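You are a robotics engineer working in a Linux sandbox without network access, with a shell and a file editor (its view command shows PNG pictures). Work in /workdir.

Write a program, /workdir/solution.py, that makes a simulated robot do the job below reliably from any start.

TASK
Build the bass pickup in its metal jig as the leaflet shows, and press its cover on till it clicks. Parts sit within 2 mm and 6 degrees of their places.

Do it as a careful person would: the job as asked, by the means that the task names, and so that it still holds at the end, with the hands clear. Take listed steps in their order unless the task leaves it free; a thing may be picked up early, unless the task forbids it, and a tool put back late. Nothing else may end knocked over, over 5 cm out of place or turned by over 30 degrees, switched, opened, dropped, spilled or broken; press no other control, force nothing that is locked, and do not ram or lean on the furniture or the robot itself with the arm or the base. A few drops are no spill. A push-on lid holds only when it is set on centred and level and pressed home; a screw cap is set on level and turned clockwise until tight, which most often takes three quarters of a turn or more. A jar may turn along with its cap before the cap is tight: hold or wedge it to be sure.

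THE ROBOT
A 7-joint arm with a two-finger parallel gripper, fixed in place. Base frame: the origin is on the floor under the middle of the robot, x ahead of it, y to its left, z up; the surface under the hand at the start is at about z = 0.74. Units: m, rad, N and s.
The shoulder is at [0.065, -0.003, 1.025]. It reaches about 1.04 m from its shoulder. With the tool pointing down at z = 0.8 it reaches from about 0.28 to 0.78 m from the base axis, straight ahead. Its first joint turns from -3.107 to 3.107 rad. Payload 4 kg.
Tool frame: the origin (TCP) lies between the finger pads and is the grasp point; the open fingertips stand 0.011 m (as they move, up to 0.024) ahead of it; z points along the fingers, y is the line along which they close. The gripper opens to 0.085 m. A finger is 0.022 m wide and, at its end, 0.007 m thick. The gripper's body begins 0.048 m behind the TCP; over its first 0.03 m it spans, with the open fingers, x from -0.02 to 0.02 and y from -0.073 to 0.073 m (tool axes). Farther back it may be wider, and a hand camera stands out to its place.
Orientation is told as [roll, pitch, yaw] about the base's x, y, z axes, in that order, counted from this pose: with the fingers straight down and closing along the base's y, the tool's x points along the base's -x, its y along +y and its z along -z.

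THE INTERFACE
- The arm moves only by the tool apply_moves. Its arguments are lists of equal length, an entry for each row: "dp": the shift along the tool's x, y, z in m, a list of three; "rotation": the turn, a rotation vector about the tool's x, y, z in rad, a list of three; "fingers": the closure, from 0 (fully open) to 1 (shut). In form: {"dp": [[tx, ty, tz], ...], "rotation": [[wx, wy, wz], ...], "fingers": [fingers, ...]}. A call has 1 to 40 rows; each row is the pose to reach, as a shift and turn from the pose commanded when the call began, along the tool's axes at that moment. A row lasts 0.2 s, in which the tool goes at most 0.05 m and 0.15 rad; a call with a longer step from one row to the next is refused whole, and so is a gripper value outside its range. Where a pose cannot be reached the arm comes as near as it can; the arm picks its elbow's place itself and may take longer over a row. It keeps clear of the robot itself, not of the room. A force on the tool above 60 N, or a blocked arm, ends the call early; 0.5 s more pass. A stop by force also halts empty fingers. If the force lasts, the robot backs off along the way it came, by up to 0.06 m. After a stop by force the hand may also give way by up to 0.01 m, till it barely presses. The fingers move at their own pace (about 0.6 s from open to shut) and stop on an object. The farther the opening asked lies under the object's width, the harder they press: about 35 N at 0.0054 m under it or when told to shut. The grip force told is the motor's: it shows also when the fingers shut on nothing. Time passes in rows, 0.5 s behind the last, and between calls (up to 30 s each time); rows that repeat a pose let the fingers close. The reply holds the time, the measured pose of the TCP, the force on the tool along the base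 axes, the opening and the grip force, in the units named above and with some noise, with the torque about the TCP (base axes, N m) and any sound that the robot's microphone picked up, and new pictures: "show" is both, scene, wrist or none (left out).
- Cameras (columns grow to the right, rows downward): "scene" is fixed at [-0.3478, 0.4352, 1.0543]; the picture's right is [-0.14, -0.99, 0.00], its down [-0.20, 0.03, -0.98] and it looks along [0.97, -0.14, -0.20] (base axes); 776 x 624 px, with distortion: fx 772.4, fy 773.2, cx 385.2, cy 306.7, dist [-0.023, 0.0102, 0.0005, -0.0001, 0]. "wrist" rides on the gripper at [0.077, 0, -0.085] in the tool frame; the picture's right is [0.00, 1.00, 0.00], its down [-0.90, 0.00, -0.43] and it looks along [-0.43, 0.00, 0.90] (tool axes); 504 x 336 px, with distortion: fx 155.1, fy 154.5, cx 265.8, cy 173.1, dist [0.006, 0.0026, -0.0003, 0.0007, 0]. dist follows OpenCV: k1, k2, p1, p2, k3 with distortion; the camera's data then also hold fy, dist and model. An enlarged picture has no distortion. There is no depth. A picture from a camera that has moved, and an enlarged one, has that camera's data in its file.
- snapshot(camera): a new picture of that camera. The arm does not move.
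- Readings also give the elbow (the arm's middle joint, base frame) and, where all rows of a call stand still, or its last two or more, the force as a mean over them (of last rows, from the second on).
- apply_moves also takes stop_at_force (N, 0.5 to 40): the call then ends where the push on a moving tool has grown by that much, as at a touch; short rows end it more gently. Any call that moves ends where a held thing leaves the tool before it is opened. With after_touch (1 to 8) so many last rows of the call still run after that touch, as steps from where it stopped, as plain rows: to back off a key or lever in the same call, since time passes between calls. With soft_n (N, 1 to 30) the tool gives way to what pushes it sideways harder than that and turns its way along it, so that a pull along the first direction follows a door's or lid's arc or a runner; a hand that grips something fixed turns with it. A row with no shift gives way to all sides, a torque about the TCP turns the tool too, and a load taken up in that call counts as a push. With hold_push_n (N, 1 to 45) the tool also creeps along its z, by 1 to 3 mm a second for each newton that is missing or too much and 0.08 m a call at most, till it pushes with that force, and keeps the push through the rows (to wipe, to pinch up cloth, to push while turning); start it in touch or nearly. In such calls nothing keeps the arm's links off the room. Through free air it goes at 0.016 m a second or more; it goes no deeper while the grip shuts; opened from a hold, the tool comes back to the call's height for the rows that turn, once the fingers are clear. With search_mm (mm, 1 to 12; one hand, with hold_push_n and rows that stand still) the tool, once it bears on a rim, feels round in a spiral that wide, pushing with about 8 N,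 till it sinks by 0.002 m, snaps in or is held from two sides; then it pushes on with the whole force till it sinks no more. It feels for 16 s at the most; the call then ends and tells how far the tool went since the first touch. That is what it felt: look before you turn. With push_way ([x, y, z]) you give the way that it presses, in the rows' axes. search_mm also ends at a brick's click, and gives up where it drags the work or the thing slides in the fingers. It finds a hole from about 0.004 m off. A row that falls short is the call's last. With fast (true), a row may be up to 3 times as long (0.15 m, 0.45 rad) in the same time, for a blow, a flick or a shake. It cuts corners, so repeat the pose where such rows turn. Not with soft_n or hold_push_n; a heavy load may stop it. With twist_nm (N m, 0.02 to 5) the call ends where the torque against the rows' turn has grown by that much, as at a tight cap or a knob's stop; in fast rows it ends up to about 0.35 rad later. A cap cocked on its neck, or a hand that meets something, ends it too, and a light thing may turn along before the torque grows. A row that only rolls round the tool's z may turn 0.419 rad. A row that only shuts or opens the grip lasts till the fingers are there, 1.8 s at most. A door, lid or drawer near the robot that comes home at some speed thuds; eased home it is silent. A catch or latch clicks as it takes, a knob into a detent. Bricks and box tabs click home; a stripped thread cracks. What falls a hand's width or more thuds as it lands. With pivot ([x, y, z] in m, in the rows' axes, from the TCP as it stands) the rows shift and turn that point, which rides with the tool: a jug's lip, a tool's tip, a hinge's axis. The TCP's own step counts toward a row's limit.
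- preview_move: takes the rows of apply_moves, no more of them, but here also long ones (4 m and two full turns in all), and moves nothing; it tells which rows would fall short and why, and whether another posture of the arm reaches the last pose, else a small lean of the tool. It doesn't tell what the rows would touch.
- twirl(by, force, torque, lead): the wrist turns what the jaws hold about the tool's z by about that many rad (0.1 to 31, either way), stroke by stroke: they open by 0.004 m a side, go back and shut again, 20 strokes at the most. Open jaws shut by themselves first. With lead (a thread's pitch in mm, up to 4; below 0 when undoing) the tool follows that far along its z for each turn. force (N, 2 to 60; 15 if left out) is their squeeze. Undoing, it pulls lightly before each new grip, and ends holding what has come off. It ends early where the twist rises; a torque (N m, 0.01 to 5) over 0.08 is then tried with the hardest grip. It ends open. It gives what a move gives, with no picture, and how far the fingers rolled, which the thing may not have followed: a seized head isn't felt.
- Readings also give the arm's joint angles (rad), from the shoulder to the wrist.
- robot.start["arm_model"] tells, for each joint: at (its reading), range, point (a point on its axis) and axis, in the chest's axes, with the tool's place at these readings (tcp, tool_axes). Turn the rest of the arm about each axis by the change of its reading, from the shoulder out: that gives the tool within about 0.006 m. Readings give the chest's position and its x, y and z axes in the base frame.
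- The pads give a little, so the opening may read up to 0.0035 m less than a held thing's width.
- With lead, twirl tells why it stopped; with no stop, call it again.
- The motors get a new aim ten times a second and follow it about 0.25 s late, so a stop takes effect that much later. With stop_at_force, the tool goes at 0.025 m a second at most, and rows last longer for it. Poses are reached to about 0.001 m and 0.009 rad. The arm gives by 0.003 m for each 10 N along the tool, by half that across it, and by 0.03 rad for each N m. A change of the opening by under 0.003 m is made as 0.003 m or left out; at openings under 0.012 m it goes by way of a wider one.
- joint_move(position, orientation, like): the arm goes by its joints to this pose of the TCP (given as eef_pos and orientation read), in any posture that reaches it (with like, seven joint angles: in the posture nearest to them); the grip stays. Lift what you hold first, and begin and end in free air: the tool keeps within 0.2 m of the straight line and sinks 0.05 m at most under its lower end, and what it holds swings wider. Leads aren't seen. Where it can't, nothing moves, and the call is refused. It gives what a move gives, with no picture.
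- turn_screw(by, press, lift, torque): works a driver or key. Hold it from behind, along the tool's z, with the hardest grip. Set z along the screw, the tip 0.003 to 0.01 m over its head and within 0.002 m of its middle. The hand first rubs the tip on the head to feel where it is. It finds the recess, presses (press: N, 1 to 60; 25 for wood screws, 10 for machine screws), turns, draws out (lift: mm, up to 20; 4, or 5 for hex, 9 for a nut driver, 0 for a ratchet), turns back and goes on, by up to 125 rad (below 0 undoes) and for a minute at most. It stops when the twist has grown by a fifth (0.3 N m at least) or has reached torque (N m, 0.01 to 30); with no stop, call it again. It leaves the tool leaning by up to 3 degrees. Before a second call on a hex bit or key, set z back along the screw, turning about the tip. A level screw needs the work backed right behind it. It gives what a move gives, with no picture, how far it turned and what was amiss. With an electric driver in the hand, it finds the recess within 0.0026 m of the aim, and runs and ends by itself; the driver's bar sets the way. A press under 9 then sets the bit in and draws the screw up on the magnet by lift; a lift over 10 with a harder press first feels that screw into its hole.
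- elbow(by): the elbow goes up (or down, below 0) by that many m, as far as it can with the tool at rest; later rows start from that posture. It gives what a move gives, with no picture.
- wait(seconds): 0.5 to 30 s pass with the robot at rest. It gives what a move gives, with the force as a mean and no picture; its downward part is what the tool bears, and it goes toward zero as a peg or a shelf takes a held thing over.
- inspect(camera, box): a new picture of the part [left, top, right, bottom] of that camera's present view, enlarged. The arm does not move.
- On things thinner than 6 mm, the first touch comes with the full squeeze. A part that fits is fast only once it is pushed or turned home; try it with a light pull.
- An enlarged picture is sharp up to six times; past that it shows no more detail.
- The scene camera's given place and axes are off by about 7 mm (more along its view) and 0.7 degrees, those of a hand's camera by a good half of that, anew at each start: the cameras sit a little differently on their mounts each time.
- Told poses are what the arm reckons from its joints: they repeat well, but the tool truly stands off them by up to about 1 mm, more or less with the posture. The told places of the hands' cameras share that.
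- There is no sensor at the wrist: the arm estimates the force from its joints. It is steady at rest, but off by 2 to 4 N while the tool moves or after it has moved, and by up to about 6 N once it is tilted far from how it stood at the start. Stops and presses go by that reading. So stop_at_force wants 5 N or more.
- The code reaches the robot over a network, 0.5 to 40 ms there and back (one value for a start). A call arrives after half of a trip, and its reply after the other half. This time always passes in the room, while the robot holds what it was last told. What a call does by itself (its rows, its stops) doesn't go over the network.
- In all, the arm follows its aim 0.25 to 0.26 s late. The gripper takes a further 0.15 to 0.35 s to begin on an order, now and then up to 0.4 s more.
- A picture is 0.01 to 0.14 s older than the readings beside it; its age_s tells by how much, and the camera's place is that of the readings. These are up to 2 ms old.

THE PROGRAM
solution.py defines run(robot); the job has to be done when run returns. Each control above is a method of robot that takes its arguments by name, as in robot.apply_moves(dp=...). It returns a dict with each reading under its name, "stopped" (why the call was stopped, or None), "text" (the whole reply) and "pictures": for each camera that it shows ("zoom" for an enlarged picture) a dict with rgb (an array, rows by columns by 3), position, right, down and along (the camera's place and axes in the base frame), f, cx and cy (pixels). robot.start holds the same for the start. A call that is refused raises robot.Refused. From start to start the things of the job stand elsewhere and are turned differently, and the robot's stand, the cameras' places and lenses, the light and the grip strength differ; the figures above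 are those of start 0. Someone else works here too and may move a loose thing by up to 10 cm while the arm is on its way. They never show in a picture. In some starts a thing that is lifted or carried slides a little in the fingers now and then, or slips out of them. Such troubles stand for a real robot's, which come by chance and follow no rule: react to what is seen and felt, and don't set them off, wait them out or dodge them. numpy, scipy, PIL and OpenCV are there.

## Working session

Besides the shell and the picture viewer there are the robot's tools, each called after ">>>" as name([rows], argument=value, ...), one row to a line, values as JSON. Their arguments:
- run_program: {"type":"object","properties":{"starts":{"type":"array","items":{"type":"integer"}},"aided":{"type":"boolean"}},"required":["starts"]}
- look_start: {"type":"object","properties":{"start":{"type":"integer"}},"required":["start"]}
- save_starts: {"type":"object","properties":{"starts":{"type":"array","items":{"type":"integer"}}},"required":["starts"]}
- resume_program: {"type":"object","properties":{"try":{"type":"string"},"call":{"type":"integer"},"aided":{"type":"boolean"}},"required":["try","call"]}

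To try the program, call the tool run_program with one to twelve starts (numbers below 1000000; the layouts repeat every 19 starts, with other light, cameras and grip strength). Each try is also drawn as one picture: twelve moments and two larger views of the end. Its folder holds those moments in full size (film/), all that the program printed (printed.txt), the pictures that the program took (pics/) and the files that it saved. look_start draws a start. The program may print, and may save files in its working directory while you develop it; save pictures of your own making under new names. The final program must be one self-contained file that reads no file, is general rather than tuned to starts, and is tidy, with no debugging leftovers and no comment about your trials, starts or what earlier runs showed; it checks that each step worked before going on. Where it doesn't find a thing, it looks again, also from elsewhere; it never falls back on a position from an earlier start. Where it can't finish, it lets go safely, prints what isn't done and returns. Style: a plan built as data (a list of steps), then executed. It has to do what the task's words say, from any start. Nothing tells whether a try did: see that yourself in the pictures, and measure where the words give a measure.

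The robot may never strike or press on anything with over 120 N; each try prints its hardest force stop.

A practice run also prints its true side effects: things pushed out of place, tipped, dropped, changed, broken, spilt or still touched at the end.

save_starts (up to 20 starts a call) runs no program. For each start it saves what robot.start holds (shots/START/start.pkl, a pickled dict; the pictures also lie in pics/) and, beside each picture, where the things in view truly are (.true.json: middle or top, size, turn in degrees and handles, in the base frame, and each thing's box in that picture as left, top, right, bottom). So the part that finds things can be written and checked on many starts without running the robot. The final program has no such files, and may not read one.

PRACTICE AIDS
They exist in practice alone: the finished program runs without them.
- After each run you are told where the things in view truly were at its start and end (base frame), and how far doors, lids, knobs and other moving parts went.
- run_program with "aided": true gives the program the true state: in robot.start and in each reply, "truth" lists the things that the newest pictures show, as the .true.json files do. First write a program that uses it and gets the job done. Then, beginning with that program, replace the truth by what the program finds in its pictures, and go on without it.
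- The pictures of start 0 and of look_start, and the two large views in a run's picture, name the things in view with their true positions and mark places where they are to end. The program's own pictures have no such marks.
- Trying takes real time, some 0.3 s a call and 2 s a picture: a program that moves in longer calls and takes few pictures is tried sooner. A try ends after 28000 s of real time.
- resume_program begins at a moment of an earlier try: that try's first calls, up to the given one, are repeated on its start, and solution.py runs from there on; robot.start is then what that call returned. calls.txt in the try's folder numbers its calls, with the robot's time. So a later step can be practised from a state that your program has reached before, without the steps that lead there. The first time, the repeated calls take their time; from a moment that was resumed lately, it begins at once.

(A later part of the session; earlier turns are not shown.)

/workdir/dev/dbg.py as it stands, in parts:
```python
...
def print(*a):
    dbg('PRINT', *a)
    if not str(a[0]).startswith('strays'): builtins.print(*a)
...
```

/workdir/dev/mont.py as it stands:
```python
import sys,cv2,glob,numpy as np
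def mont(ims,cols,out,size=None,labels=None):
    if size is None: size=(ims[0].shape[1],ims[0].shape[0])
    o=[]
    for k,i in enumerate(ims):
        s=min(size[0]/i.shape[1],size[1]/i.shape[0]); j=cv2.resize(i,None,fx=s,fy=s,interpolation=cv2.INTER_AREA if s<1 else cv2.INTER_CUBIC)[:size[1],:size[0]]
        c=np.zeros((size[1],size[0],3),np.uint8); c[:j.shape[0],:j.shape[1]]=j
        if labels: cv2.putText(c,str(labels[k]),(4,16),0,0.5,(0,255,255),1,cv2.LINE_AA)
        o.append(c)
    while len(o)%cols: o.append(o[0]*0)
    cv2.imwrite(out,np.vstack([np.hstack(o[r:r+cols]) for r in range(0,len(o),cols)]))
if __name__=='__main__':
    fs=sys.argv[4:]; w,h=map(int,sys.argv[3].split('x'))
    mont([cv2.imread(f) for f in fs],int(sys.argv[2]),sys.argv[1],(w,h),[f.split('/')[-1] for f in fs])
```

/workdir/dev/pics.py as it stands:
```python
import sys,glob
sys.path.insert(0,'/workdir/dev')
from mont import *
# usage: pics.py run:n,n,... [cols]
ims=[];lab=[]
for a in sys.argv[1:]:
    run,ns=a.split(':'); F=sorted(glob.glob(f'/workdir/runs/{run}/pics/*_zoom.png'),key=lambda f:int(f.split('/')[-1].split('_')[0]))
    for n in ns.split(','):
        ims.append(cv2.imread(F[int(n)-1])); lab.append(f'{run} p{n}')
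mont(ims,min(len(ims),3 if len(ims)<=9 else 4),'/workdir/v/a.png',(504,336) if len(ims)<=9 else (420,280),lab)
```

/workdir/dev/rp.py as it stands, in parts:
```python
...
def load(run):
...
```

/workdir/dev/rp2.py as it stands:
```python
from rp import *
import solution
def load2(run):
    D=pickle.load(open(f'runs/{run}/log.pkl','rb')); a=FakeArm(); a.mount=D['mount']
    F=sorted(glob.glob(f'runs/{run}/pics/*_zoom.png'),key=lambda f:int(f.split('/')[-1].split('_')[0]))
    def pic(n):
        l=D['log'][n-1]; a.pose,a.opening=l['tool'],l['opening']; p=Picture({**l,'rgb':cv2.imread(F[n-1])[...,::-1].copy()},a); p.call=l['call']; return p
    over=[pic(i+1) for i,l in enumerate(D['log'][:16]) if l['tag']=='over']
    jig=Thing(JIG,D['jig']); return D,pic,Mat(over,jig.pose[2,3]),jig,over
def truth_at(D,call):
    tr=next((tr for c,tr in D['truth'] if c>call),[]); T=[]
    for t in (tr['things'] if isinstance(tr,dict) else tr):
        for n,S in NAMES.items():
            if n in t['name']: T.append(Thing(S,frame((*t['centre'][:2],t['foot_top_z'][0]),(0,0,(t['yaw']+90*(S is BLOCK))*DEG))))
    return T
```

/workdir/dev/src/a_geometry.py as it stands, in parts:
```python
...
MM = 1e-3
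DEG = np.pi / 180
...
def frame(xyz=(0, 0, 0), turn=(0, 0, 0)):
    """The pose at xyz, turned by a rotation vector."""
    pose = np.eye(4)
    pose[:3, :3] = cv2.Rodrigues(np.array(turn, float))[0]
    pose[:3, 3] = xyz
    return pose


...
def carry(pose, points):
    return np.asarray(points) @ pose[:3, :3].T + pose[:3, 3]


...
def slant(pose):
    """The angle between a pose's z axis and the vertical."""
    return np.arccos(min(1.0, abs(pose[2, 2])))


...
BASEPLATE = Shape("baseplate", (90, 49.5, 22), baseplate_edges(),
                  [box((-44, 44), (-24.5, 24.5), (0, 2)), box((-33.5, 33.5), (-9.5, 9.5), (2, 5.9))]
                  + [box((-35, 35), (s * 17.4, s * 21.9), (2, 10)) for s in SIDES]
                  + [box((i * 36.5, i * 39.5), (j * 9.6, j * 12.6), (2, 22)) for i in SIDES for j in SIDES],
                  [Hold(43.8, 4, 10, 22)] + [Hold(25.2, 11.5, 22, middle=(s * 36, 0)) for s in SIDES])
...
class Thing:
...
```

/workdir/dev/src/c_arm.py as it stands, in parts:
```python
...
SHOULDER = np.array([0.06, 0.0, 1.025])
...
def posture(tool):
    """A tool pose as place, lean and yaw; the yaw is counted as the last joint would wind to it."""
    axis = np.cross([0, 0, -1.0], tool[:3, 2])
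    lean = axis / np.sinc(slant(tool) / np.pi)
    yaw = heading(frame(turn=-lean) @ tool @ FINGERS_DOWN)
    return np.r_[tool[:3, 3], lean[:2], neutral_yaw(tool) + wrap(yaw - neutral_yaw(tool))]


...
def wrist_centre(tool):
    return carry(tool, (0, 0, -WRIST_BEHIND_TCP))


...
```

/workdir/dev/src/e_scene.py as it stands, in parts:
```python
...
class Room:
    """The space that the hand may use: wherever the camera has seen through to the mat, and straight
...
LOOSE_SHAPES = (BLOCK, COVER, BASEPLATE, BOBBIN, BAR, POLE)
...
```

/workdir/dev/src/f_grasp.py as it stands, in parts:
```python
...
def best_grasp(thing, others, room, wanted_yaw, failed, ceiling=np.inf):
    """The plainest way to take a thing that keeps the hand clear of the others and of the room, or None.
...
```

```bash
cd /workdir && for s in 0 2 5 7; do echo "== $s"; grep -v travel runs/015_start$s/dbg.txt | cut -c1-200 | head -14; cat runs/015_start$s/printed.txt | tail -3; done
```

```text
== 0
[0/p0] ===== find the jig and the parts
[39/p24] PRINT strays [[-0.18, -0.07, 0.31, -0.08, -0.33, 0.14], [0.2, 0.11, 0.09, -0.23, 0.76, 0.16], [-0.1, -0.34, 0.11, 0.32, -0.35, -0.16], [0.07, 0.08, -0.07, 0.23, -0.01, -0.15], [-0.39, -0.25, 
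[39/p24] survey [503.75 475.39 739.55   0.     0.   -44.91] ['pol', 'bas', 'pol', 'pol', 'pol', 'pol', 'bob', 'fer', 'pol', 'pol', 'pol', 'bob', 'pol', 'cov']
[39/p24] ===== set in the baseplate
[41/p25] look baseplate [450.52 611.59 739.55   0.     0.    23.33] None
[119/p88] PRINT Trying to set in the baseplate: no baseplate is where the hand can take it.
[208/p160] PRINT Trying to set in the baseplate: no baseplate is where the hand can take it.
[297/p232] PRINT Trying to set in the baseplate: no baseplate is where the hand can take it.
[386/p304] PRINT Trying to set in the baseplate: no baseplate is where the hand can take it.
[475/p376] PRINT Trying to set in the baseplate: no baseplate is where the hand can take it.
[476/p376] PRINT Not done: set in the baseplate; set in the ferrite bar; set in the rear bobbin; set in the front bobbin; set in pole 1 of the rear bobbin; set in pole 2 of the rear bobbin; set in pol
[476/p376] real time 1621 cpu 520
Trying to set in the baseplate: no baseplate is where the hand can take it.
Trying to set in the baseplate: no baseplate is where the hand can take it.
Not done: set in the baseplate; set in the ferrite bar; set in the rear bobbin; set in the front bobbin; set in pole 1 of the rear bobbin; set in pole 2 of the rear bobbin; set in pole 3 of the rear bobbin; set in pole 4 of the rear bobbin; set in pole 1 of the front bobbin; set in pole 2 of the front bobbin; set in pole 3 of the front bobbin; set in pole 4 of the front bobbin; set in the cover; press the cover till it clicks; take the hand away.
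== 2
[0/p0] ===== find the jig and the parts
[39/p24] PRINT strays [[-0.08, 0.18, 0.02, -0.46, -0.17, 0.34], [0.17, -0.17, -0.11, 0.02, 0.66, 0.05], [-0.4, -0.31, 0.01, 0.16, -0.6, 0.28], [0.15, 0.16, -0.03, 0.14, -0.06, 0.03], [0.08, 0.06, -0.0
[39/p24] survey [468.7  511.52 739.95   0.     0.   -44.88] ['pol', 'pol', 'bas', 'pol', 'pol', 'pol', 'cov', 'bob', 'fer', 'pol', 'pol', 'pol', 'pol', 'bob']
[39/p24] ===== set in the baseplate
[127/p96] PRINT Trying to set in the baseplate: no baseplate is where the hand can take it.
[174/p133] look baseplate [544.91 573.28 740.57   0.     0.   139.02] [-1.41 -0.78]
[208/p160] PRINT Trying to set in the baseplate: no baseplate is where the hand can take it.
[255/p197] look baseplate [545.31 572.93 740.15  -0.     0.   139.02] [-0.89 -0.94]
[280/p216] look baseplate [545.07 573.08 740.63   0.    -0.   139.09] [-1.07 -0.92]
[280/p216] PRINT Trying to set in the baseplate: no baseplate is where the hand can take it.
[370/p288] PRINT Trying to set in the baseplate: no baseplate is where the hand can take it.
[459/p360] PRINT Trying to set in the baseplate: no baseplate is where the hand can take it.
[460/p360] PRINT Not done: set in the baseplate; set in the ferrite bar; set in the rear bobbin; set in the front bobbin; set in pole 1 of the rear bobbin; set in pole 2 of the rear bobbin; set in pol
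[460/p360] real time 1604 cpu 489
Trying to set in the baseplate: no baseplate is where the hand can take it.
Trying to set in the baseplate: no baseplate is where the hand can take it.
Not done: set in the baseplate; set in the ferrite bar; set in the rear bobbin; set in the front bobbin; set in pole 1 of the rear bobbin; set in pole 2 of the rear bobbin; set in pole 3 of the rear bobbin; set in pole 4 of the rear bobbin; set in pole 1 of the front bobbin; set in pole 2 of the front bobbin; set in pole 3 of the front bobbin; set in pole 4 of the front bobbin; set in the cover; press the cover till it clicks; take the hand away.
== 5
[0/p0] ===== find the jig and the parts
[39/p24] PRINT strays [[-0.04, -0.07, 0.13, -0.09, -0.08, -0.12], [0.04, -0.01, 0.16, -0.16, 0.74, -0.19], [-0.18, -0.06, 0.21, -0.17, -0.39, -0.07], [0.04, -0.08, -0.16, 0.32, -0.11, 0.09], [0.18, -0
[39/p24] survey [432.96 546.8  738.97   0.     0.   -44.9 ] ['cov', 'pol', 'pol', 'bob', 'pol', 'pol', 'fer', 'pol', 'bas', 'pol', 'pol', 'bob', 'pol', 'pol']
[39/p24] ===== set in the baseplate
[41/p25] look baseplate [381.48 422.68 738.75  -0.    -0.   118.73] [-0.51 -0.01]
[41/p25] pick [ -0.     0.    26.11   0.   180.    -0.  ] cost 0.1 open 56 slant 0
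[45/p25] shut 43.1 [3.5 0.6 1.8] [-0.25  0.16  0.1   0.    0.   -0.11]
[48/p26] held [-0.07  0.17 -0.32 -0.03 -0.08 -0.06] 0.81
[48/p26] guide [ 0.31  0.16 -0.    0.   -0.   -0.03] 0.84
[48/p26] off [-0.09 -0.43 33.4  -0.14  0.04 -0.11]
[50/p27] held [ 0.01 -0.09 -0.1  -0.12 -0.   -0.09] 0.82
[50/p27] guide [ 0.1   0.11  0.03  0.   -0.    0.05] 0.62
[50/p27] off [ 0.34  0.25  6.47 -0.38  0.03 -0.27]
[51/p27] lower 1.0 short -0.2 [0.34 0.53] [ 2.1 -1.5 -1.1] None
Trying to set in the front bobbin: no bobbin is where the hand can take it.
Trying to set in the front bobbin: no bobbin is where the hand can take it.
Not done: set in the front bobbin; set in pole 1 of the rear bobbin; set in pole 2 of the rear bobbin; set in pole 3 of the rear bobbin; set in pole 4 of the rear bobbin; set in pole 1 of the front bobbin; set in pole 2 of the front bobbin; set in pole 3 of the front bobbin; set in pole 4 of the front bobbin; set in the cover; press the cover till it clicks; take the hand away.
== 7
[0/p0] ===== find the jig and the parts
[39/p24] PRINT strays [[-0.06, -0.01, 0.16, -0.09, -0.25, -0.04], [-0.14, -0.3, -0.15, 0.2, 0.3, -0.44], [-0.01, 0.1, 0.33, -0.25, -0.23, 0.37], [0.12, -0.03, -0.08, 0.41, -0.11, -0.04], [-0.01, -0.12
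[39/p24] survey [468.71 298.74 739.62   0.     0.   -45.  ] ['cov', 'pol', 'pol', 'bas', 'pol', 'pol', 'pol', 'pol', 'bob', 'bob', 'fer', 'pol', 'pol', 'pol']
[39/p24] ===== set in the baseplate
[41/p25] look baseplate [539.02 362.72 740.42   0.    -0.   130.34] [-0.81  0.11]
[41/p25] pick [   0.     -0.     26.11    0.   -180.     -0.  ] cost 1.6 open 56 slant 0
[45/p25] shut 43.3 [ 0.6  1.3 -0.6] [-0.29  0.46 -0.14  0.    0.    0.08]
[48/p26] held [ 0.44  0.02 -0.2   0.07 -0.23 -0.09] 0.82
[48/p26] guide [ 0.31  0.09 -0.03  0.   -0.    0.04] 0.82
[48/p26] off [ 0.15 -0.48 33.66 -0.1   0.05 -0.1 ]
[50/p27] held [ 0.01  0.02 -0.08  0.04  0.04  0.04] 0.82
[50/p27] guide [ 0.38  0.22  0.04  0.   -0.    0.07] 0.55
[50/p27] off [ 0.23 -0.72  6.71 -0.06  0.1  -0.1 ]
[51/p27] lower 1.0 short 0.4 [ 0.45 -0.06] [ 0.4  2.3 -3. ] None
Trying to set in the ferrite bar: no ferrite bar is where the hand can take it.
Trying to set in the ferrite bar: no ferrite bar is where the hand can take it.
Not done: set in the ferrite bar; set in the rear bobbin; set in the front bobbin; set in pole 1 of the rear bobbin; set in pole 2 of the rear bobbin; set in pole 3 of the rear bobbin; set in pole 4 of the rear bobbin; set in pole 1 of the front bobbin; set in pole 2 of the front bobbin; set in pole 3 of the front bobbin; set in pole 4 of the front bobbin; set in the cover; press the cover till it clicks; take the hand away.
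```

View /workdir/runs/015_start0/film.png

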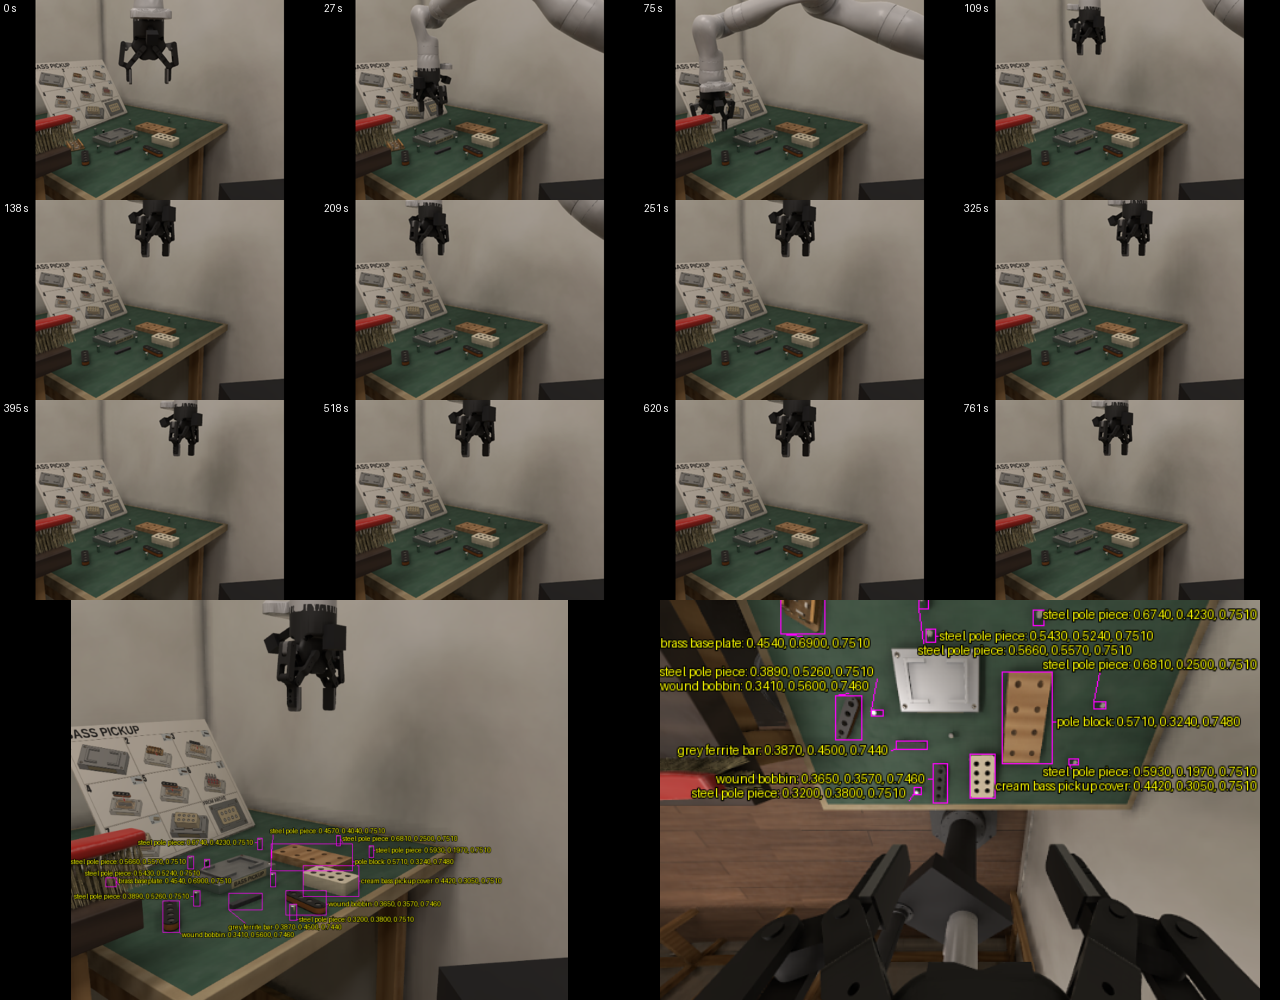

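```bash
cd /workdir && python3 dev/pics.py 015_start0:3,4,8,9,25,29 015_start2:133 015_start7:8,9 && cat dev/p3.py
```

```text
from lay import *
T,jig,U,other=layout(8); D,P,_T=load(f'013_start8'); over=[p for p in P if p.tag=='over']; mat=Mat(over,.74); room=Room(mat,over,T+[jig])
t=min((t for t in T if t.shape is POLE),key=lambda t:carry(inv(U),t.pose[:3,3])[0]); R=[]
builtins.print(carry(inv(mat.pose),t.pose[:3,3]),mat.half_width*1e3)
for yaw in range(0,360,15):
  for pitch in (-48,-40,-32,32,40,48):
    tool=frame(t.pose[:3,3],(0,0,-45*DEG))@spin(yaw*DEG)@rise(.012)@frame(turn=(0,pitch*DEG,0))@rise(.0245)@FINGERS_DOWN; H=hand_points(.0155); hand=carry(tool,H)
    c=[(room.clearance(hand+[0,0,h]),h) for h in (0,.026,.052)]; m=min(c); i=min(range(0,len(hand),3),key=lambda i:room.clearance(hand[i:i+1]+[0,0,m[1]])) if m[0]>-.012 else 0
    R.append((round(m[0]*1e3,1),m[1],yaw,pitch,reachable(tool,2.75),(H[i]*1e3).round(),(carry(inv(mat.pose),hand[i]+[0,0,m[1]])*1e3).round()))
for r in sorted(R,key=lambda r:-r[0])[:6]: builtins.print(r)
```

View /workdir/v/a.png

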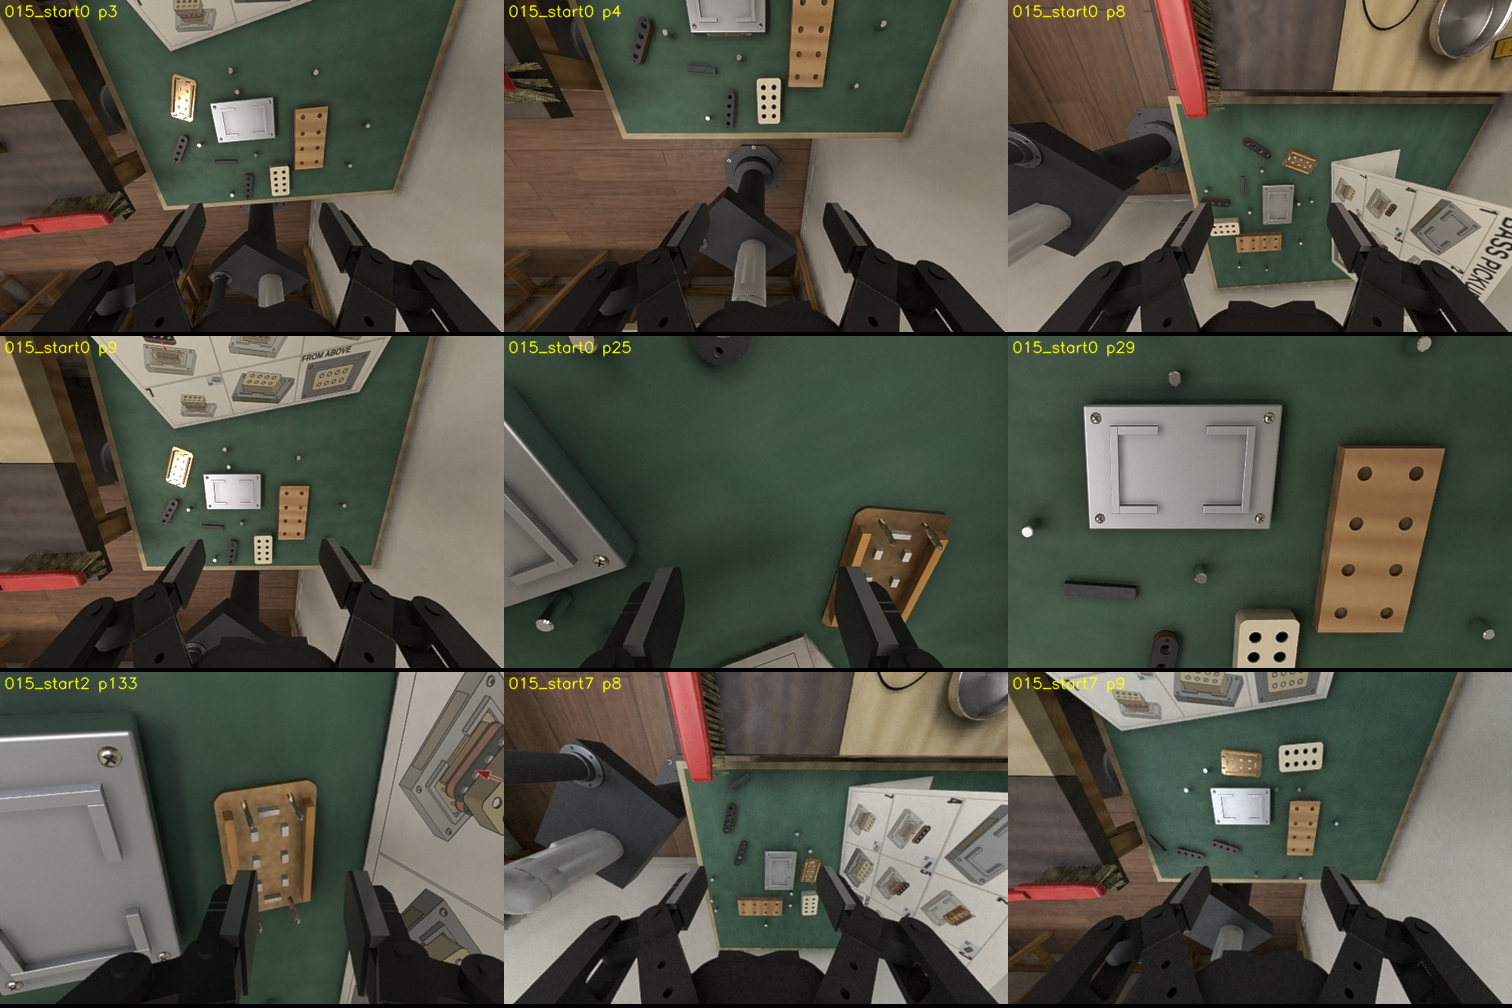

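```bash
cd /workdir && cat > dev/p4.py <<'E'
from rp2 import *
import builtins
P=builtins.print
def setup(run):
    D,pic,mat,jig,over=load2(run)
    S={s.name:s for s in LOOSE_SHAPES}
    T=[Thing(S[n],p) for n,p in D['loose']]
    return D,pic,mat,jig,over,T,Room(mat,over,T+[jig])
class Open:
    def clearance(self,p): return 1
def show(t,g,mat):
    if not g: return 'NONE'
    return f'c{g.cost:.1f} sl{slant(g.tool)/DEG:.0f} yaw{posture(g.tool)[5]/DEG:.0f} w{g.width/MM:.0f}+{(g.opening-g.width)/MM:.0f} reach{norm(wrist_centre(g.tool)-SHOULDER):.3f} sq{int(g.square)}'
if __name__=='__main__':
  for run in sys.argv[1:]:
    D,pic,mat,jig,over,T,room=setup(run)
    P('==',run,'hw',round(mat.half_width,3),'depth',round(mat.depth,3))
    if run=='015_start0':
        b=next(t for t in T if t.shape is BASEPLATE); b.pose=frame((.454,.690,.74),(0,0,-163*DEG))
    for t in T:
        if not t.shape.holds: continue
        oth=[o for o in T+[jig] if o is not t]
        g=best_grasp(t,oth,room,-45*DEG,[])
        if not g or g.cost>5:
            g2=best_grasp(t,oth,Open(),-45*DEG,[])
            P(' ',t.shape.name[:4],carry(inv(mat.pose),t.pose[:3,3])[:2].round(3)*1000,'r',round(norm(t.pose[:2,3]),3),show(t,g,mat),'| open:',show(t,g2,mat))
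E
python3 dev/p4.py 015_start0 015_start2 015_start5 015_start7 015_start1 015_start8 015_start18 015_start11
```

```text
== 015_start0 hw 0.343 depth 0.774
  base [-253.  349.] r 0.826 NONE | open: c9.3 sl24 yaw17 w44+12 reach0.703 sq1
  pole [-73. 294.] r 0.754 c5.4 sl8 yaw-135 w10+12 reach0.668 sq1 | open: c2.2 sl8 yaw-135 w10+12 reach0.668 sq1
  pole [-80. 333.] r 0.793 c8.1 sl24 yaw16 w10+12 reach0.641 sq1 | open: c2.1 sl8 yaw-119 w10+12 reach0.709 sq1
== 015_start2 hw 0.343 depth 0.775
  pole [115. 337.] r 0.813 c6.9 sl16 yaw-288 w10+12 reach0.693 sq1 | open: c5.5 sl16 yaw-3 w10+12 reach0.698 sq1
  base [-56. 331.] r 0.792 NONE | open: c11.4 sl8 yaw-41 w25+12 reach0.709 sq0
  ferr [-309.  192.] r 0.706 c22.4 sl40 yaw-90 w11+12 reach0.482 sq0 | open: c0.3 sl0 yaw-88 w11+12 reach0.688 sq1
== 015_start5 hw 0.343 depth 0.779
  bobb [-80. 365.] r 0.83 NONE | open: c11.9 sl14 yaw-53 w21+12 reach0.713 sq0
  ferr [-264.  172.] r 0.69 c6.7 sl8 yaw-199 w59+12 reach0.671 sq0 | open: c0.5 sl0 yaw-109 w11+12 reach0.672 sq1
== 015_start7 hw 0.343 depth 0.774
  ferr [-319.  125.] r 0.455 NONE | open: c0.4 sl0 yaw-106 w11+12 reach0.433 sq1
== 015_start1 hw 0.343 depth 0.774
  bobb [-278.  170.] r 0.638 c5.2 sl8 yaw-217 w21+12 reach0.604 sq1 | open: c0.1 sl0 yaw-37 w21+12 reach0.607 sq1
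  pole [-245.   92.] r 0.557 c7.5 sl16 yaw-212 w10+12 reach0.534 sq1 | open: c0.0 sl0 yaw-47 w10+12 reach0.525 sq1
== 015_start8 hw 0.343 depth 0.777
  ferr [ 11. 329.] r 0.697 c5.1 sl0 yaw-11 w11+12 reach0.641 sq1 | open: c0.2 sl0 yaw-11 w11+12 reach0.652 sq1
  pole [ 65. 340.] r 0.718 c6.7 sl8 yaw-280 w10+12 reach0.639 sq1 | open: c0.0 sl0 yaw-40 w10+12 reach0.672 sq1
  bobb [-271.  263.] r 0.651 c8.0 sl8 yaw-221 w21+12 reach0.610 sq1 | open: c0.0 sl0 yaw-41 w21+12 reach0.627 sq1
  bobb [-279.  184.] r 0.578 c9.9 sl4 yaw-155 w21+12 reach0.549 sq0 | open: c0.5 sl0 yaw25 w21+12 reach0.557 sq1
  pole [-323.   48.] r 0.471 c14.2 sl32 yaw-221 w10+12 reach0.391 sq1 | open: c0.0 sl0 yaw-41 w10+12 reach0.463 sq1
== 015_start18 hw 0.343 depth 0.776
  base [-125.  339.] r 0.801 c16.7 sl12 yaw-38 w25+12 reach0.695 sq0 | open: c14.2 sl12 yaw-38 w25+12 reach0.696 sq0
  pole [-37. 332.] r 0.794 c6.8 sl8 yaw15 w10+12 reach0.712 sq1 | open: c2.0 sl8 yaw-105 w10+12 reach0.713 sq1
== 015_start11 hw 0.344 depth 0.778
  cove [ 71. 310.] r 0.623 c8.6 sl24 yaw-130 w49+12 reach0.434 sq1 | open: c0.6 sl0 yaw-130 w49+12 reach0.581 sq1
  base [-269.  320.] r 0.691 c9.7 sl8 yaw-207 w25+12 reach0.664 sq0 | open: c0.1 sl0 yaw-27 w44+12 reach0.674 sq1
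```

```bash
cd /workdir && for s in 1 8 18 11; do echo "== $s"; grep -v -e travel -e strays runs/015_start$s/dbg.txt | cut -c1-170 | grep -B3 -A2 -e PRINT -e '!' | grep -v -e 'no .* is where' -e snap -e press | head -44; done
```

```text
== 1
[161/p49] look pole piece [668.29 148.74 739.54  -0.    -0.   -33.99] [ 1.32 -0.62]
[161/p49] pick [  0.    0.   36.5   0.  180.    0. ] cost 0.0 open 21 slant 0
[165/p49] shut 9.2 [0.9 1.1 0.6] [ 0.09 -0.24  0.14 -0.11  0.11  0.05]
[167/p49]    ! stopped in row 12: the held thing left the tool; the commanded pose is now the measured one None 
[167/p49] PRINT Trying to set in pole 3 of the rear bobbin: the pole piece left the fingers.
[171/p50] look pole piece [419.87 359.57 739.54  -0.    -0.   -79.92] [ 0.03 -0.18]
[171/p50] pick [  -0.     0.    36.5    0.  -180.    -0. ] cost 0.0 open 21 slant 0
--
[286/p70] ===== set in pole 4 of the front bobbin
[300/p80] look pole piece [633.77 324.45 739.54  -0.     0.   -79.15] None
[336/p108] look pole piece [633.69 324.44 739.54  -0.     0.   -79.34] None
[373/p136] look pole piece [633.27 323.84 739.54  -0.     0.   -79.44] None
[387/p146] look pole piece [ 636.05  321.47  739.54    0.      0.   -110.23] None
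[446/p192] look pole piece [633.58 323.61 739.54  -0.     0.   -79.78] None
[460/p202] look pole piece [ 635.97  321.24  739.54    0.     -0.   -109.74] None
[474/p212] look pole piece [ 636.87  319.64  739.54    0.      0.   -149.31] None
[500/p231] look pole piece [ 635.73  321.58  739.54    0.     -0.   -109.94] None
[536/p259] look pole piece [ 635.85  321.55  739.54    0.     -0.   -109.26] None
[584/p296] look pole piece [ 637.14  319.39  739.54   -0.      0.   -149.79] None
[598/p306] look pole piece [633.13 324.3  739.54  -0.     0.   -79.41] None
[623/p325] look pole piece [ 637.51  319.72  739.54   -0.      0.   -149.74] None
[636/p334] real time 1639 cpu 392
== 8
[61/p31] look ferrite bar [501.17 498.93 740.2   -0.     0.   167.55] [ 0.5  -0.02]
[61/p31] pick [ -17.41    0.     29.98    0.   -172.      0.  ] cost 8.0 open 23 slant 8
[65/p31] shut 10.8 [0.1 0.8 1.5] [-0.05  0.28  0.11  0.07  0.09 -0.33]
[67/p31]    ! stopped in row 7: the held thing left the tool; the commanded pose is now the measured one None 
[67/p31] PRINT Trying to set in the ferrite bar: the ferrite bar left the fingers.
[82/p41] look ferrite bar [564.22 357.92 740.28  -0.     0.   124.29] [-0.67 -0.35]
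[82/p41] pick [  -0.     0.    27.5    0.  -180.    -0. ] cost 0.1 open 23 slant 0
--
[331/p93] look pole piece [ 238.93  426.89  740.04   -0.     -0.   -134.8 ] [ 0.74 -0.32]
[331/p93] pick [  -0.     0.    36.5    0.  -180.    -0. ] cost 0.6 open 21 slant 0
[335/p93] shut 9.5 [0.5 0.1 2.6] [ 0.24  0.07  0.14  0.06 -0.11 -0.05]
[337/p93]    ! None None 
[337/p93] PRINT Trying to set in pole 4 of the front bobbin: the arm fell short of its aim (it was not stopped).
[339/p93]    ! None None 
[339/p93] PRINT Trying to set in pole 4 of the front bobbin: the arm fell short of its aim (it was not stopped).
[341/p93]    ! None None 
[341/p93] PRINT Trying to set in pole 4 of the front bobbin: the arm fell short of its aim (it was not stopped).
[343/p93]    ! None None 
[343/p93] PRINT Trying to set in pole 4 of the front bobbin: the arm fell short of its aim (it was not stopped).
[345/p93]    ! None None 
[345/p93] PRINT Trying to set in pole 4 of the front bobbin: the arm fell short of its aim (it was not stopped).
[346/p93]    ! None None 
[346/p93] PRINT Trying to let go safely: the arm fell short of its aim (it was not stopped).
[348/p93]    ! None None 
[348/p93] PRINT Trying to let go safely: the arm fell short of its aim (it was not stopped).
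[348/p93] real time 651 cpu 93
== 18
[41/p25] look baseplate [538.24 592.55 740.75   0.    -0.   141.63] [-0.91  0.22]
[41/p25] pick [-36.    -3.07  38.51   0.   179.01  18.82] cost 16.7 open 37 slant 12
[45/p25] shut 25.6 [ 0.9 -0.4  1.5] [ 0.21  0.11 -0.3  -0.09 -0.29 -0.03]
[47/p25]    ! stopped in row 4: the held thing left the tool; the commanded pose is now the measured one None 
[47/p25] PRINT Trying to set in the baseplate: the baseplate left the fingers.
[62/p35] look baseplate [566.11 530.76 739.98  -0.     0.   154.72] [-1.17  0.47]
[62/p35] pick [  22.52   -0.37   24.24   -0.42 -171.9    -6.  ] cost 14.5 open 50 slant 9
--
[91/p40] look ferrite bar [333.26 387.75 739.79   0.    -0.   133.61] [-0.42  0.03]
[91/p40] pick [   0.    -0.    27.5    0.  -180.    -0. ] cost 2.2 open 17 slant 0
[95/p40] shut 10.8 [ 0.8 -0.6  0.5] [ 0.07 -0.39 -0.61  0.17  0.11  0.04]
[97/p40]    ! stopped in row 3: the held thing left the tool; the commanded pose is now the measured one None 
[97/p40] PRINT Trying to set in the ferrite bar: the ferrite bar left the fingers.
[455/p328] PRINT Not done: set in the ferrite bar; set in the rear bobbin; set in the front bobbin; set in pole 1 of the rear bobbin; set in pole 2 of the rear bobbin; se
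[455/p328] real time 1432 cpu 408
== 11
[71/p30] look ferrite bar [267.66 371.48 739.85   0.    -0.   148.47] [-0.37  0.64]
[71/p30] pick [ -0.    0.   27.5   0.  180.   -0. ] cost 0.1 open 23 slant 0
[75/p30] shut 0.0 [4.5 1.7 0.9] [ 0.09  0.25  0.21  0.    0.23 -0.26]
[76/p30] PRINT Trying to set in the ferrite bar: the fingers did not close on the ferrite bar.
[79/p31] look ferrite bar [267.65 370.74 740.01  -0.     0.   148.23] None
[93/p41] look ferrite bar [215.1  425.49 739.81   0.    -0.   151.02] [-0.32  1.09]
--
[362/p89] ===== take the hand away
[364/p89] PRINT The pickup is built and its cover has clicked.
[364/p89] real time 669 cpu 89
```

```bash
cd /workdir && python3 - <<'E'
import json,glob,collections
seen=collections.defaultdict(list)
for s in range(19):
    for f in glob.glob(f'shots/{s}/pics/*.true.json'):
        for t in json.load(open(f))['things']:
            if not any(n in t['name'] for n in ('baseplate','ferrite','bobbin','steel pole','cover','block')):
                seen[t['name']].append((s,t))
for k,v in seen.items():
    print(k,len(v))
for k,v in seen.items():
    if 'leaf' in k or 'brush' in k or 'broom' in k:
        done=set()
        for s,t in v:
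            if s in done: continue
            done.add(s)
            if len(done)<7: print(s,k,{a:b for a,b in t.items() if a in('centre','size','yaw','foot_top_z')})
E
```

```text
hand brush 24
bass pickup leaflet 8
maple blank 4
black test lead 2
0 hand brush {'centre': [0.12, 0.665, 0.889], 'size': [0.284, 0.036, 0.078], 'yaw': -43.0, 'foot_top_z': [0.85, 0.928]}
4 hand brush {'centre': [0.05, 0.594, 0.889], 'size': [0.284, 0.036, 0.078], 'yaw': -43.0, 'foot_top_z': [0.85, 0.928]}
5 hand brush {'centre': [0.049, 0.735, 0.889], 'size': [0.284, 0.036, 0.078], 'yaw': -43.0, 'foot_top_z': [0.85, 0.928]}
6 hand brush {'centre': [0.05, 0.523, 0.889], 'size': [0.284, 0.036, 0.078], 'yaw': -43.0, 'foot_top_z': [0.85, 0.928]}
7 hand brush {'centre': [0.085, 0.488, 0.889], 'size': [0.284, 0.036, 0.078], 'yaw': -43.0, 'foot_top_z': [0.85, 0.928]}
8 hand brush {'centre': [0.05, 0.594, 0.889], 'size': [0.284, 0.036, 0.078], 'yaw': -43.0, 'foot_top_z': [0.85, 0.928]}
6 bass pickup leaflet {'centre': [0.558, 0.518, 0.873], 'size': [0.42, 0.193, 0.265], 'yaw': -57.0, 'foot_top_z': [0.74, 1.005]}
9 bass pickup leaflet {'centre': [0.598, 0.689, 0.873], 'size': [0.42, 0.193, 0.265], 'yaw': -40.0, 'foot_top_z': [0.74, 1.005]}
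11 bass pickup leaflet {'centre': [0.527, 0.628, 0.873], 'size': [0.42, 0.193, 0.265], 'yaw': -56.0, 'foot_top_z': [0.74, 1.005]}
14 bass pickup leaflet {'centre': [0.614, 0.597, 0.873], 'size': [0.42, 0.193, 0.265], 'yaw': -47.0, 'foot_top_z': [0.74, 1.005]}
```

```bash
cd /workdir && sed -n '330,341p' runs/015_start8/calls.txt | cut -c1-400; grep -E '^\[3(2|3)[0-9]' runs/015_start8/dbg.txt | cut -c1-220; python3 dev/pics.py 015_start1:80,108,146,202 015_start18:35,39,40,42,46
```

```text
330 518.0 s apply_moves
331 518.0 s inspect
332 519.1 s apply_moves
333 520.2 s apply_moves
334 522.3 s apply_moves
335 524.0 s apply_moves
336 525.9 s apply_moves
337 529.0 s apply_moves
338 529.9 s apply_moves
339 530.8 s apply_moves
340 531.7 s apply_moves
341 532.6 s apply_moves
[322/p92] shut 9.5 [0.8 0.7 0.5] [-0.46  0.32 -0.03  0.03  0.11 -0.17]
[323/p92] travel [ 0.   -1.   -0.02  0.   -1.  ]
[326/p92] aside [ 238.93  426.89  740.04   -0.     -0.   -134.8 ] 1.3 [-1.9  3.   3.1]
[328/p92] travel [ 0.02 -1.    0.   -1.    0.02]
[331/p93] look pole piece [ 238.93  426.89  740.04   -0.     -0.   -134.8 ] [ 0.74 -0.32]
[331/p93] pick [  -0.     0.    36.5    0.  -180.    -0. ] cost 0.6 open 21 slant 0
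[331/p93] travel [ 0.02  0.02 -0.    0.02  0.02]
[335/p93] shut 9.5 [0.5 0.1 2.6] [ 0.24  0.07  0.14  0.06 -0.11 -0.05]
[336/p93] travel [0.02 0.02 0.   0.02 0.02]
[337/p93]    ! None None 
[337/p93] PRINT Trying to set in pole 4 of the front bobbin: the arm fell short of its aim (it was not stopped).
[338/p93] travel [0.02 0.02 0.02 0.02 0.02]
[339/p93]    ! None None 
[339/p93] PRINT Trying to set in pole 4 of the front bobbin: the arm fell short of its aim (it was not stopped).
```

View /workdir/v/a.png

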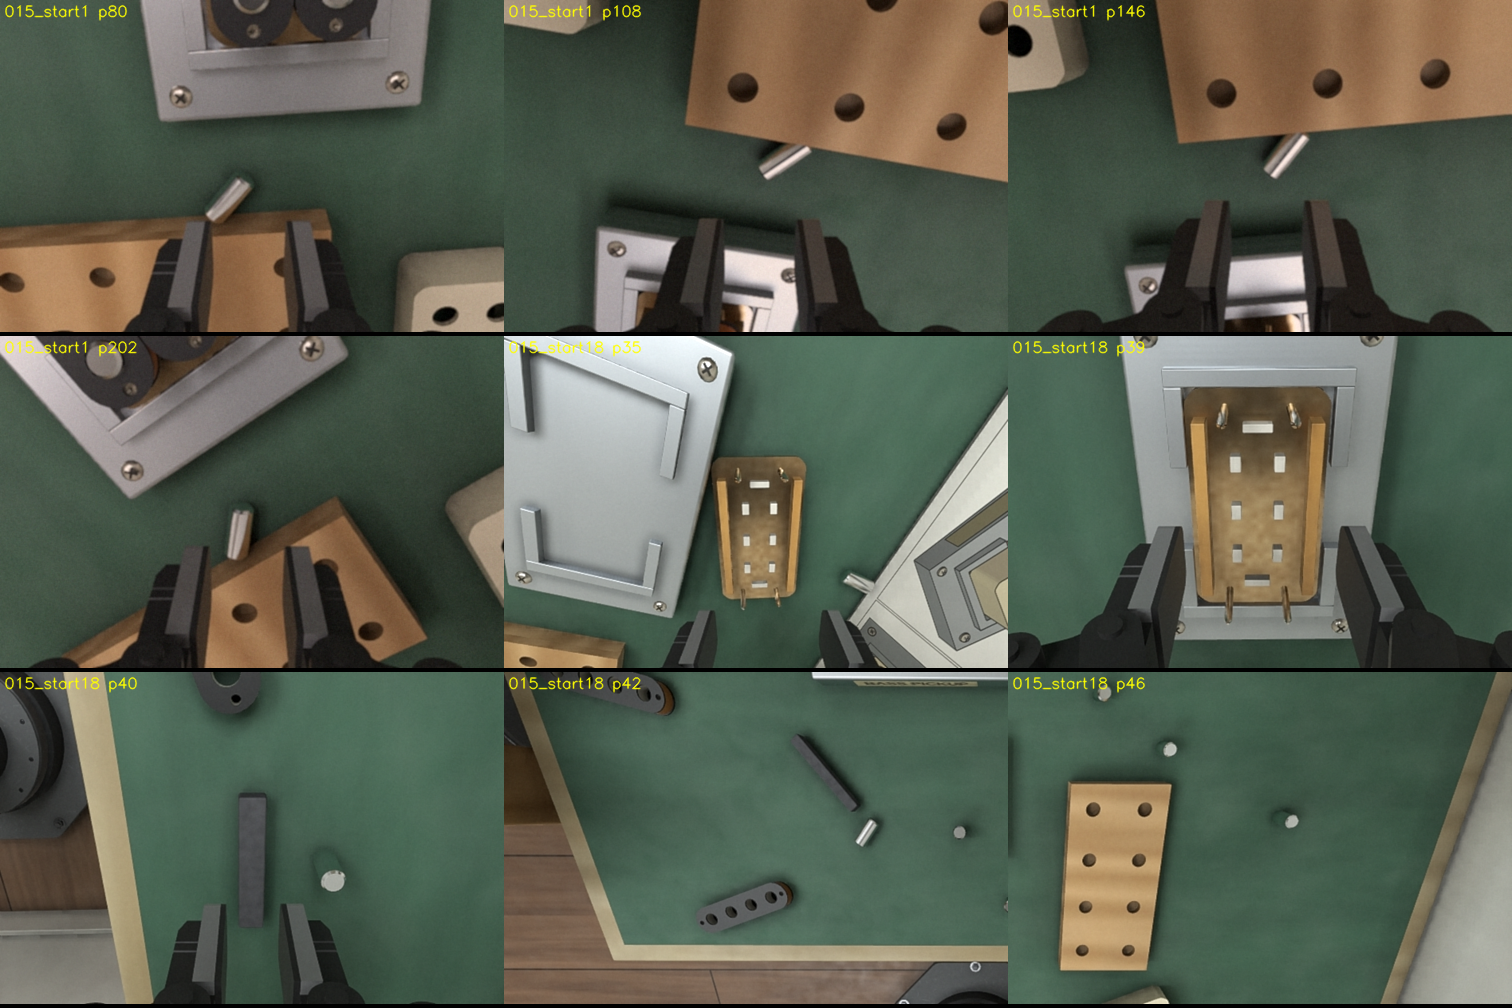

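```bash
cd /workdir && cp solution.py dev/solution_015.py && cat > solution.py <<'E'
import numpy as np
def run(robot):
    s=robot.start
    print({k:(np.round(v,3).tolist() if not isinstance(v,(str,dict,type(None))) else None) for k,v in s.items() if k in('eef_pos','orientation','joint angles','elbow')})
    print(s['text'][:900])
    print(list(s.keys()))
E
```

```text
(no output)
```

>>> resume_program(try="015_start8", call=337)

```text
start 8: the program ran to its end; ended at 529 s after 0 calls; force stops 0; side effects: bass pole0 is still touched; picture: runs/016_start8/film.png
truly, at the start (base frame, m): brass baseplate middle [0.294, 0.336, 0.751], turned 50.0 degrees; grey ferrite bar middle [0.557, 0.418, 0.744], turned 169.0 degrees; wound bobbin middle [0.249, 0.52, 0.746], turned 25.0 degrees; steel pole piece middle [0.122, 0.454, 0.751], turned 45.0 degrees; steel pole piece middle [0.489, 0.322, 0.751], turned 166.0 degrees; steel pole piece middle [0.415, 0.303, 0.751], turned -18.0 degrees; steel pole piece middle [0.604, 0.388, 0.751], turned 157.0 degrees; steel pole piece middle [0.306, 0.427, 0.751], turned -118.0 degrees; steel pole piece middle [0.326, 0.471, 0.751], turned -1.0 degrees; steel pole piece middle [0.658, 0.205, 0.751], turned 71.0 degrees; cream bass pickup cover middle [0.355, 0.228, 0.751], turned 140.0 degrees; hand brush middle [0.05, 0.594, 0.889], turned -43.0 degrees; maple blank middle [0.038, 0.844, 0.862], turned -45.0 degrees
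truly, at the end (base frame, m): brass baseplate middle [0.434, 0.406, 0.769], turned 135.0 degrees; grey ferrite bar middle [0.434, 0.405, 0.765], turned 135.0 degrees; wound bobbin middle [0.426, 0.398, 0.775], turned 135.0 degrees; wound bobbin middle [0.442, 0.414, 0.775], turned 135.0 degrees; steel pole piece middle [0.353, 0.421, 0.803], turned 17.0 degrees; steel pole piece middle [0.448, 0.407, 0.772], turned 176.0 degrees; steel pole piece middle [0.435, 0.42, 0.772], turned -32.0 degrees; steel pole piece middle [0.419, 0.404, 0.772], turned 27.0 degrees; steel pole piece middle [0.421, 0.434, 0.772], turned -117.0 degrees; steel pole piece middle [0.462, 0.394, 0.772], turned 0.0 degrees; steel pole piece middle [0.446, 0.378, 0.772], turned 61.0 degrees; steel pole piece middle [0.433, 0.391, 0.772], turned 60.0 degrees; cream bass pickup cover middle [0.355, 0.228, 0.751], turned 140.0 degrees; pole block middle [0.501, 0.253, 0.748], turned -45.0 degrees; bass pickup leaflet middle [0.59, 0.628, 0.873], turned -48.0 degrees; hand brush middle [0.05, 0.594, 0.889], turned -43.0 degrees
{'eef_pos': [0.352, 0.421, 0.829], 'orientation': [0.003, 0.0, -1.297], 'joint angles': [0.394, 1.6, -1.941, 1.553, -1.529, -1.941, 3.054], 'elbow': [0.454, 0.148, 1.019]}
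time: 529.0
eef_pos: [0.3525, 0.4211, 0.8286]
orientation: [0.003, 0.0, -1.297]
wrist_force: [-0.9, 2.8, 0.9]
torque: [-0.56, -0.02, -0.08]
width: 0.0095
gripper_force: 40.6
joint angles: [0.394, 1.6, -1.941, 1.553, -1.529, -1.941, 3.054]
elbow: [0.454, 0.1481, 1.0188]
out of reach, approached as far as the arm can: row 10 (row 10: joint 7 at its end (1 is at the shoulder); short by 0.006 m and 0.052 rad)
joints allow a turn about the tool's z of: [6.109, 0.0]
chest position: [-0.0, 0.0001, 1.0249]
chest axes: [[1.0, 0.0, 0.0], [0.0, 1.0, 0.0], [0.0, 0.0, 1.0]]
['stopped', 'text', 'time', 'eef_pos', 'orientation', 'wrist_force', 'torque', 'width', 'gripper_force', 'joint angles', 'elbow', 'out of reach, approached as far as the arm can', "joints allow a turn about the tool's z of", 'chest position', 'chest axes', 'pictures', 'arm_model']
```

```bash
cd /workdir && cat > solution.py <<'E'
import numpy as np
def run(robot):
    s=robot.start
    m=s['arm_model']
    print(m if not isinstance(m,dict) else {k:v for k,v in m.items()})
    for by in (0.1,0.5,0.5):
        try:
            r=robot.elbow(by=by)
            print(by,r['time'],r['eef_pos'],r['orientation'],r['joint angles'],r['elbow'],r['stopped'],r['text'].split('elbow:')[1][:260].replace('\n',' | '))
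        except robot.Refused as e: print('refused',e)
E
```

```text
(no output)
```

>>> resume_program(try="015_start8", call=337)

```text
start 8: the program ran to its end; ended at 530 s after 3 calls; force stops 0; side effects: bass pole0 is still touched; picture: runs/017_start8/film.png
truly, at the start (base frame, m): brass baseplate middle [0.294, 0.336, 0.751], turned 50.0 degrees; grey ferrite bar middle [0.557, 0.418, 0.744], turned 169.0 degrees; wound bobbin middle [0.249, 0.52, 0.746], turned 25.0 degrees; steel pole piece middle [0.122, 0.454, 0.751], turned 45.0 degrees; steel pole piece middle [0.489, 0.322, 0.751], turned 166.0 degrees; steel pole piece middle [0.415, 0.303, 0.751], turned -18.0 degrees; steel pole piece middle [0.604, 0.388, 0.751], turned 157.0 degrees; steel pole piece middle [0.306, 0.427, 0.751], turned -118.0 degrees; steel pole piece middle [0.326, 0.471, 0.751], turned -1.0 degrees; steel pole piece middle [0.658, 0.205, 0.751], turned 71.0 degrees; cream bass pickup cover middle [0.355, 0.228, 0.751], turned 140.0 degrees; hand brush middle [0.05, 0.594, 0.889], turned -43.0 degrees; maple blank middle [0.038, 0.844, 0.862], turned -45.0 degrees
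truly, at the end (base frame, m): brass baseplate middle [0.434, 0.406, 0.769], turned 135.0 degrees; grey ferrite bar middle [0.434, 0.405, 0.765], turned 135.0 degrees; wound bobbin middle [0.426, 0.398, 0.775], turned 135.0 degrees; wound bobbin middle [0.442, 0.414, 0.775], turned 135.0 degrees; steel pole piece middle [0.353, 0.421, 0.804], turned 17.0 degrees; steel pole piece middle [0.448, 0.407, 0.772], turned 176.0 degrees; steel pole piece middle [0.435, 0.42, 0.772], turned -32.0 degrees; steel pole piece middle [0.419, 0.404, 0.772], turned 27.0 degrees; steel pole piece middle [0.421, 0.434, 0.772], turned -117.0 degrees; steel pole piece middle [0.462, 0.394, 0.772], turned 0.0 degrees; steel pole piece middle [0.446, 0.378, 0.772], turned 61.0 degrees; steel pole piece middle [0.433, 0.391, 0.772], turned 60.0 degrees; cream bass pickup cover middle [0.355, 0.228, 0.751], turned 140.0 degrees; pole block middle [0.501, 0.253, 0.748], turned -45.0 degrees; bass pickup leaflet middle [0.59, 0.628, 0.873], turned -48.0 degrees; hand brush middle [0.05, 0.594, 0.889], turned -43.0 degrees
{'at': [1.66243, 0.40369, -0.0925, 1.55195, 0.03892, 1.18647, 1.38003], 'range': [[-3.05433, 3.05433], [-2.19911, 2.19911], [-3.05433, 3.05433], [0.03491, 2.53073], [-3.05433, 3.05433], [-2.04204, 2.04204], [-3.05433, 3.05433]], 'point': [[0.06, 0.0, -0.1284], [0.0654, 0.0005, 0.0], [0.0641, 0.0834, 0.1935], [0.0503, 0.1645, 0.3872], [0.0072, 0.3532, 0.3095], [-0.0116, 0.4496, 0.2699], [-0.0119, 0.4498, 0.1024]], 'axis': [[0.0, 0.0, 1.0], [-0.9958, -0.0915, 0.0], [0.036, -0.3912, -0.9196], [-0.9838, -0.1757, 0.0363], [0.1765, -0.9106, 0.3738], [-0.9817, -0.1902, 0.0002], [0.0004, -0.0012, 1.0]], 'slides': [False, False, False, False, False, False, False], 'tcp': [-0.0119, 0.45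, -0.0396], 'tool_axes': [[-1.0, -0.0005, 0.0004], [-0.0005, 1.0, 0.0012], [-0.0004, 0.0012, -1.0]]}
0.1 529.8 [0.3525, 0.4211, 0.8289] [0.005, 0.0, -1.297] [0.386, 1.578, -1.909, 1.553, -1.552, -1.909, 3.053] [0.4549, 0.145, 1.028] None  [0.4549, 0.145, 1.028] | out of reach, approached as far as the arm can: row 1 | chest position: [-0.0, 0.0001, 1.0249] | chest axes: [[1.0, 0.0, 0.0], [0.0, 1.0, 0.0], [0.0, 0.0, 1.0]]
refused 0.5 is not a number from -0.4 to 0.4
refused 0.5 is not a number from -0.4 to 0.4
```

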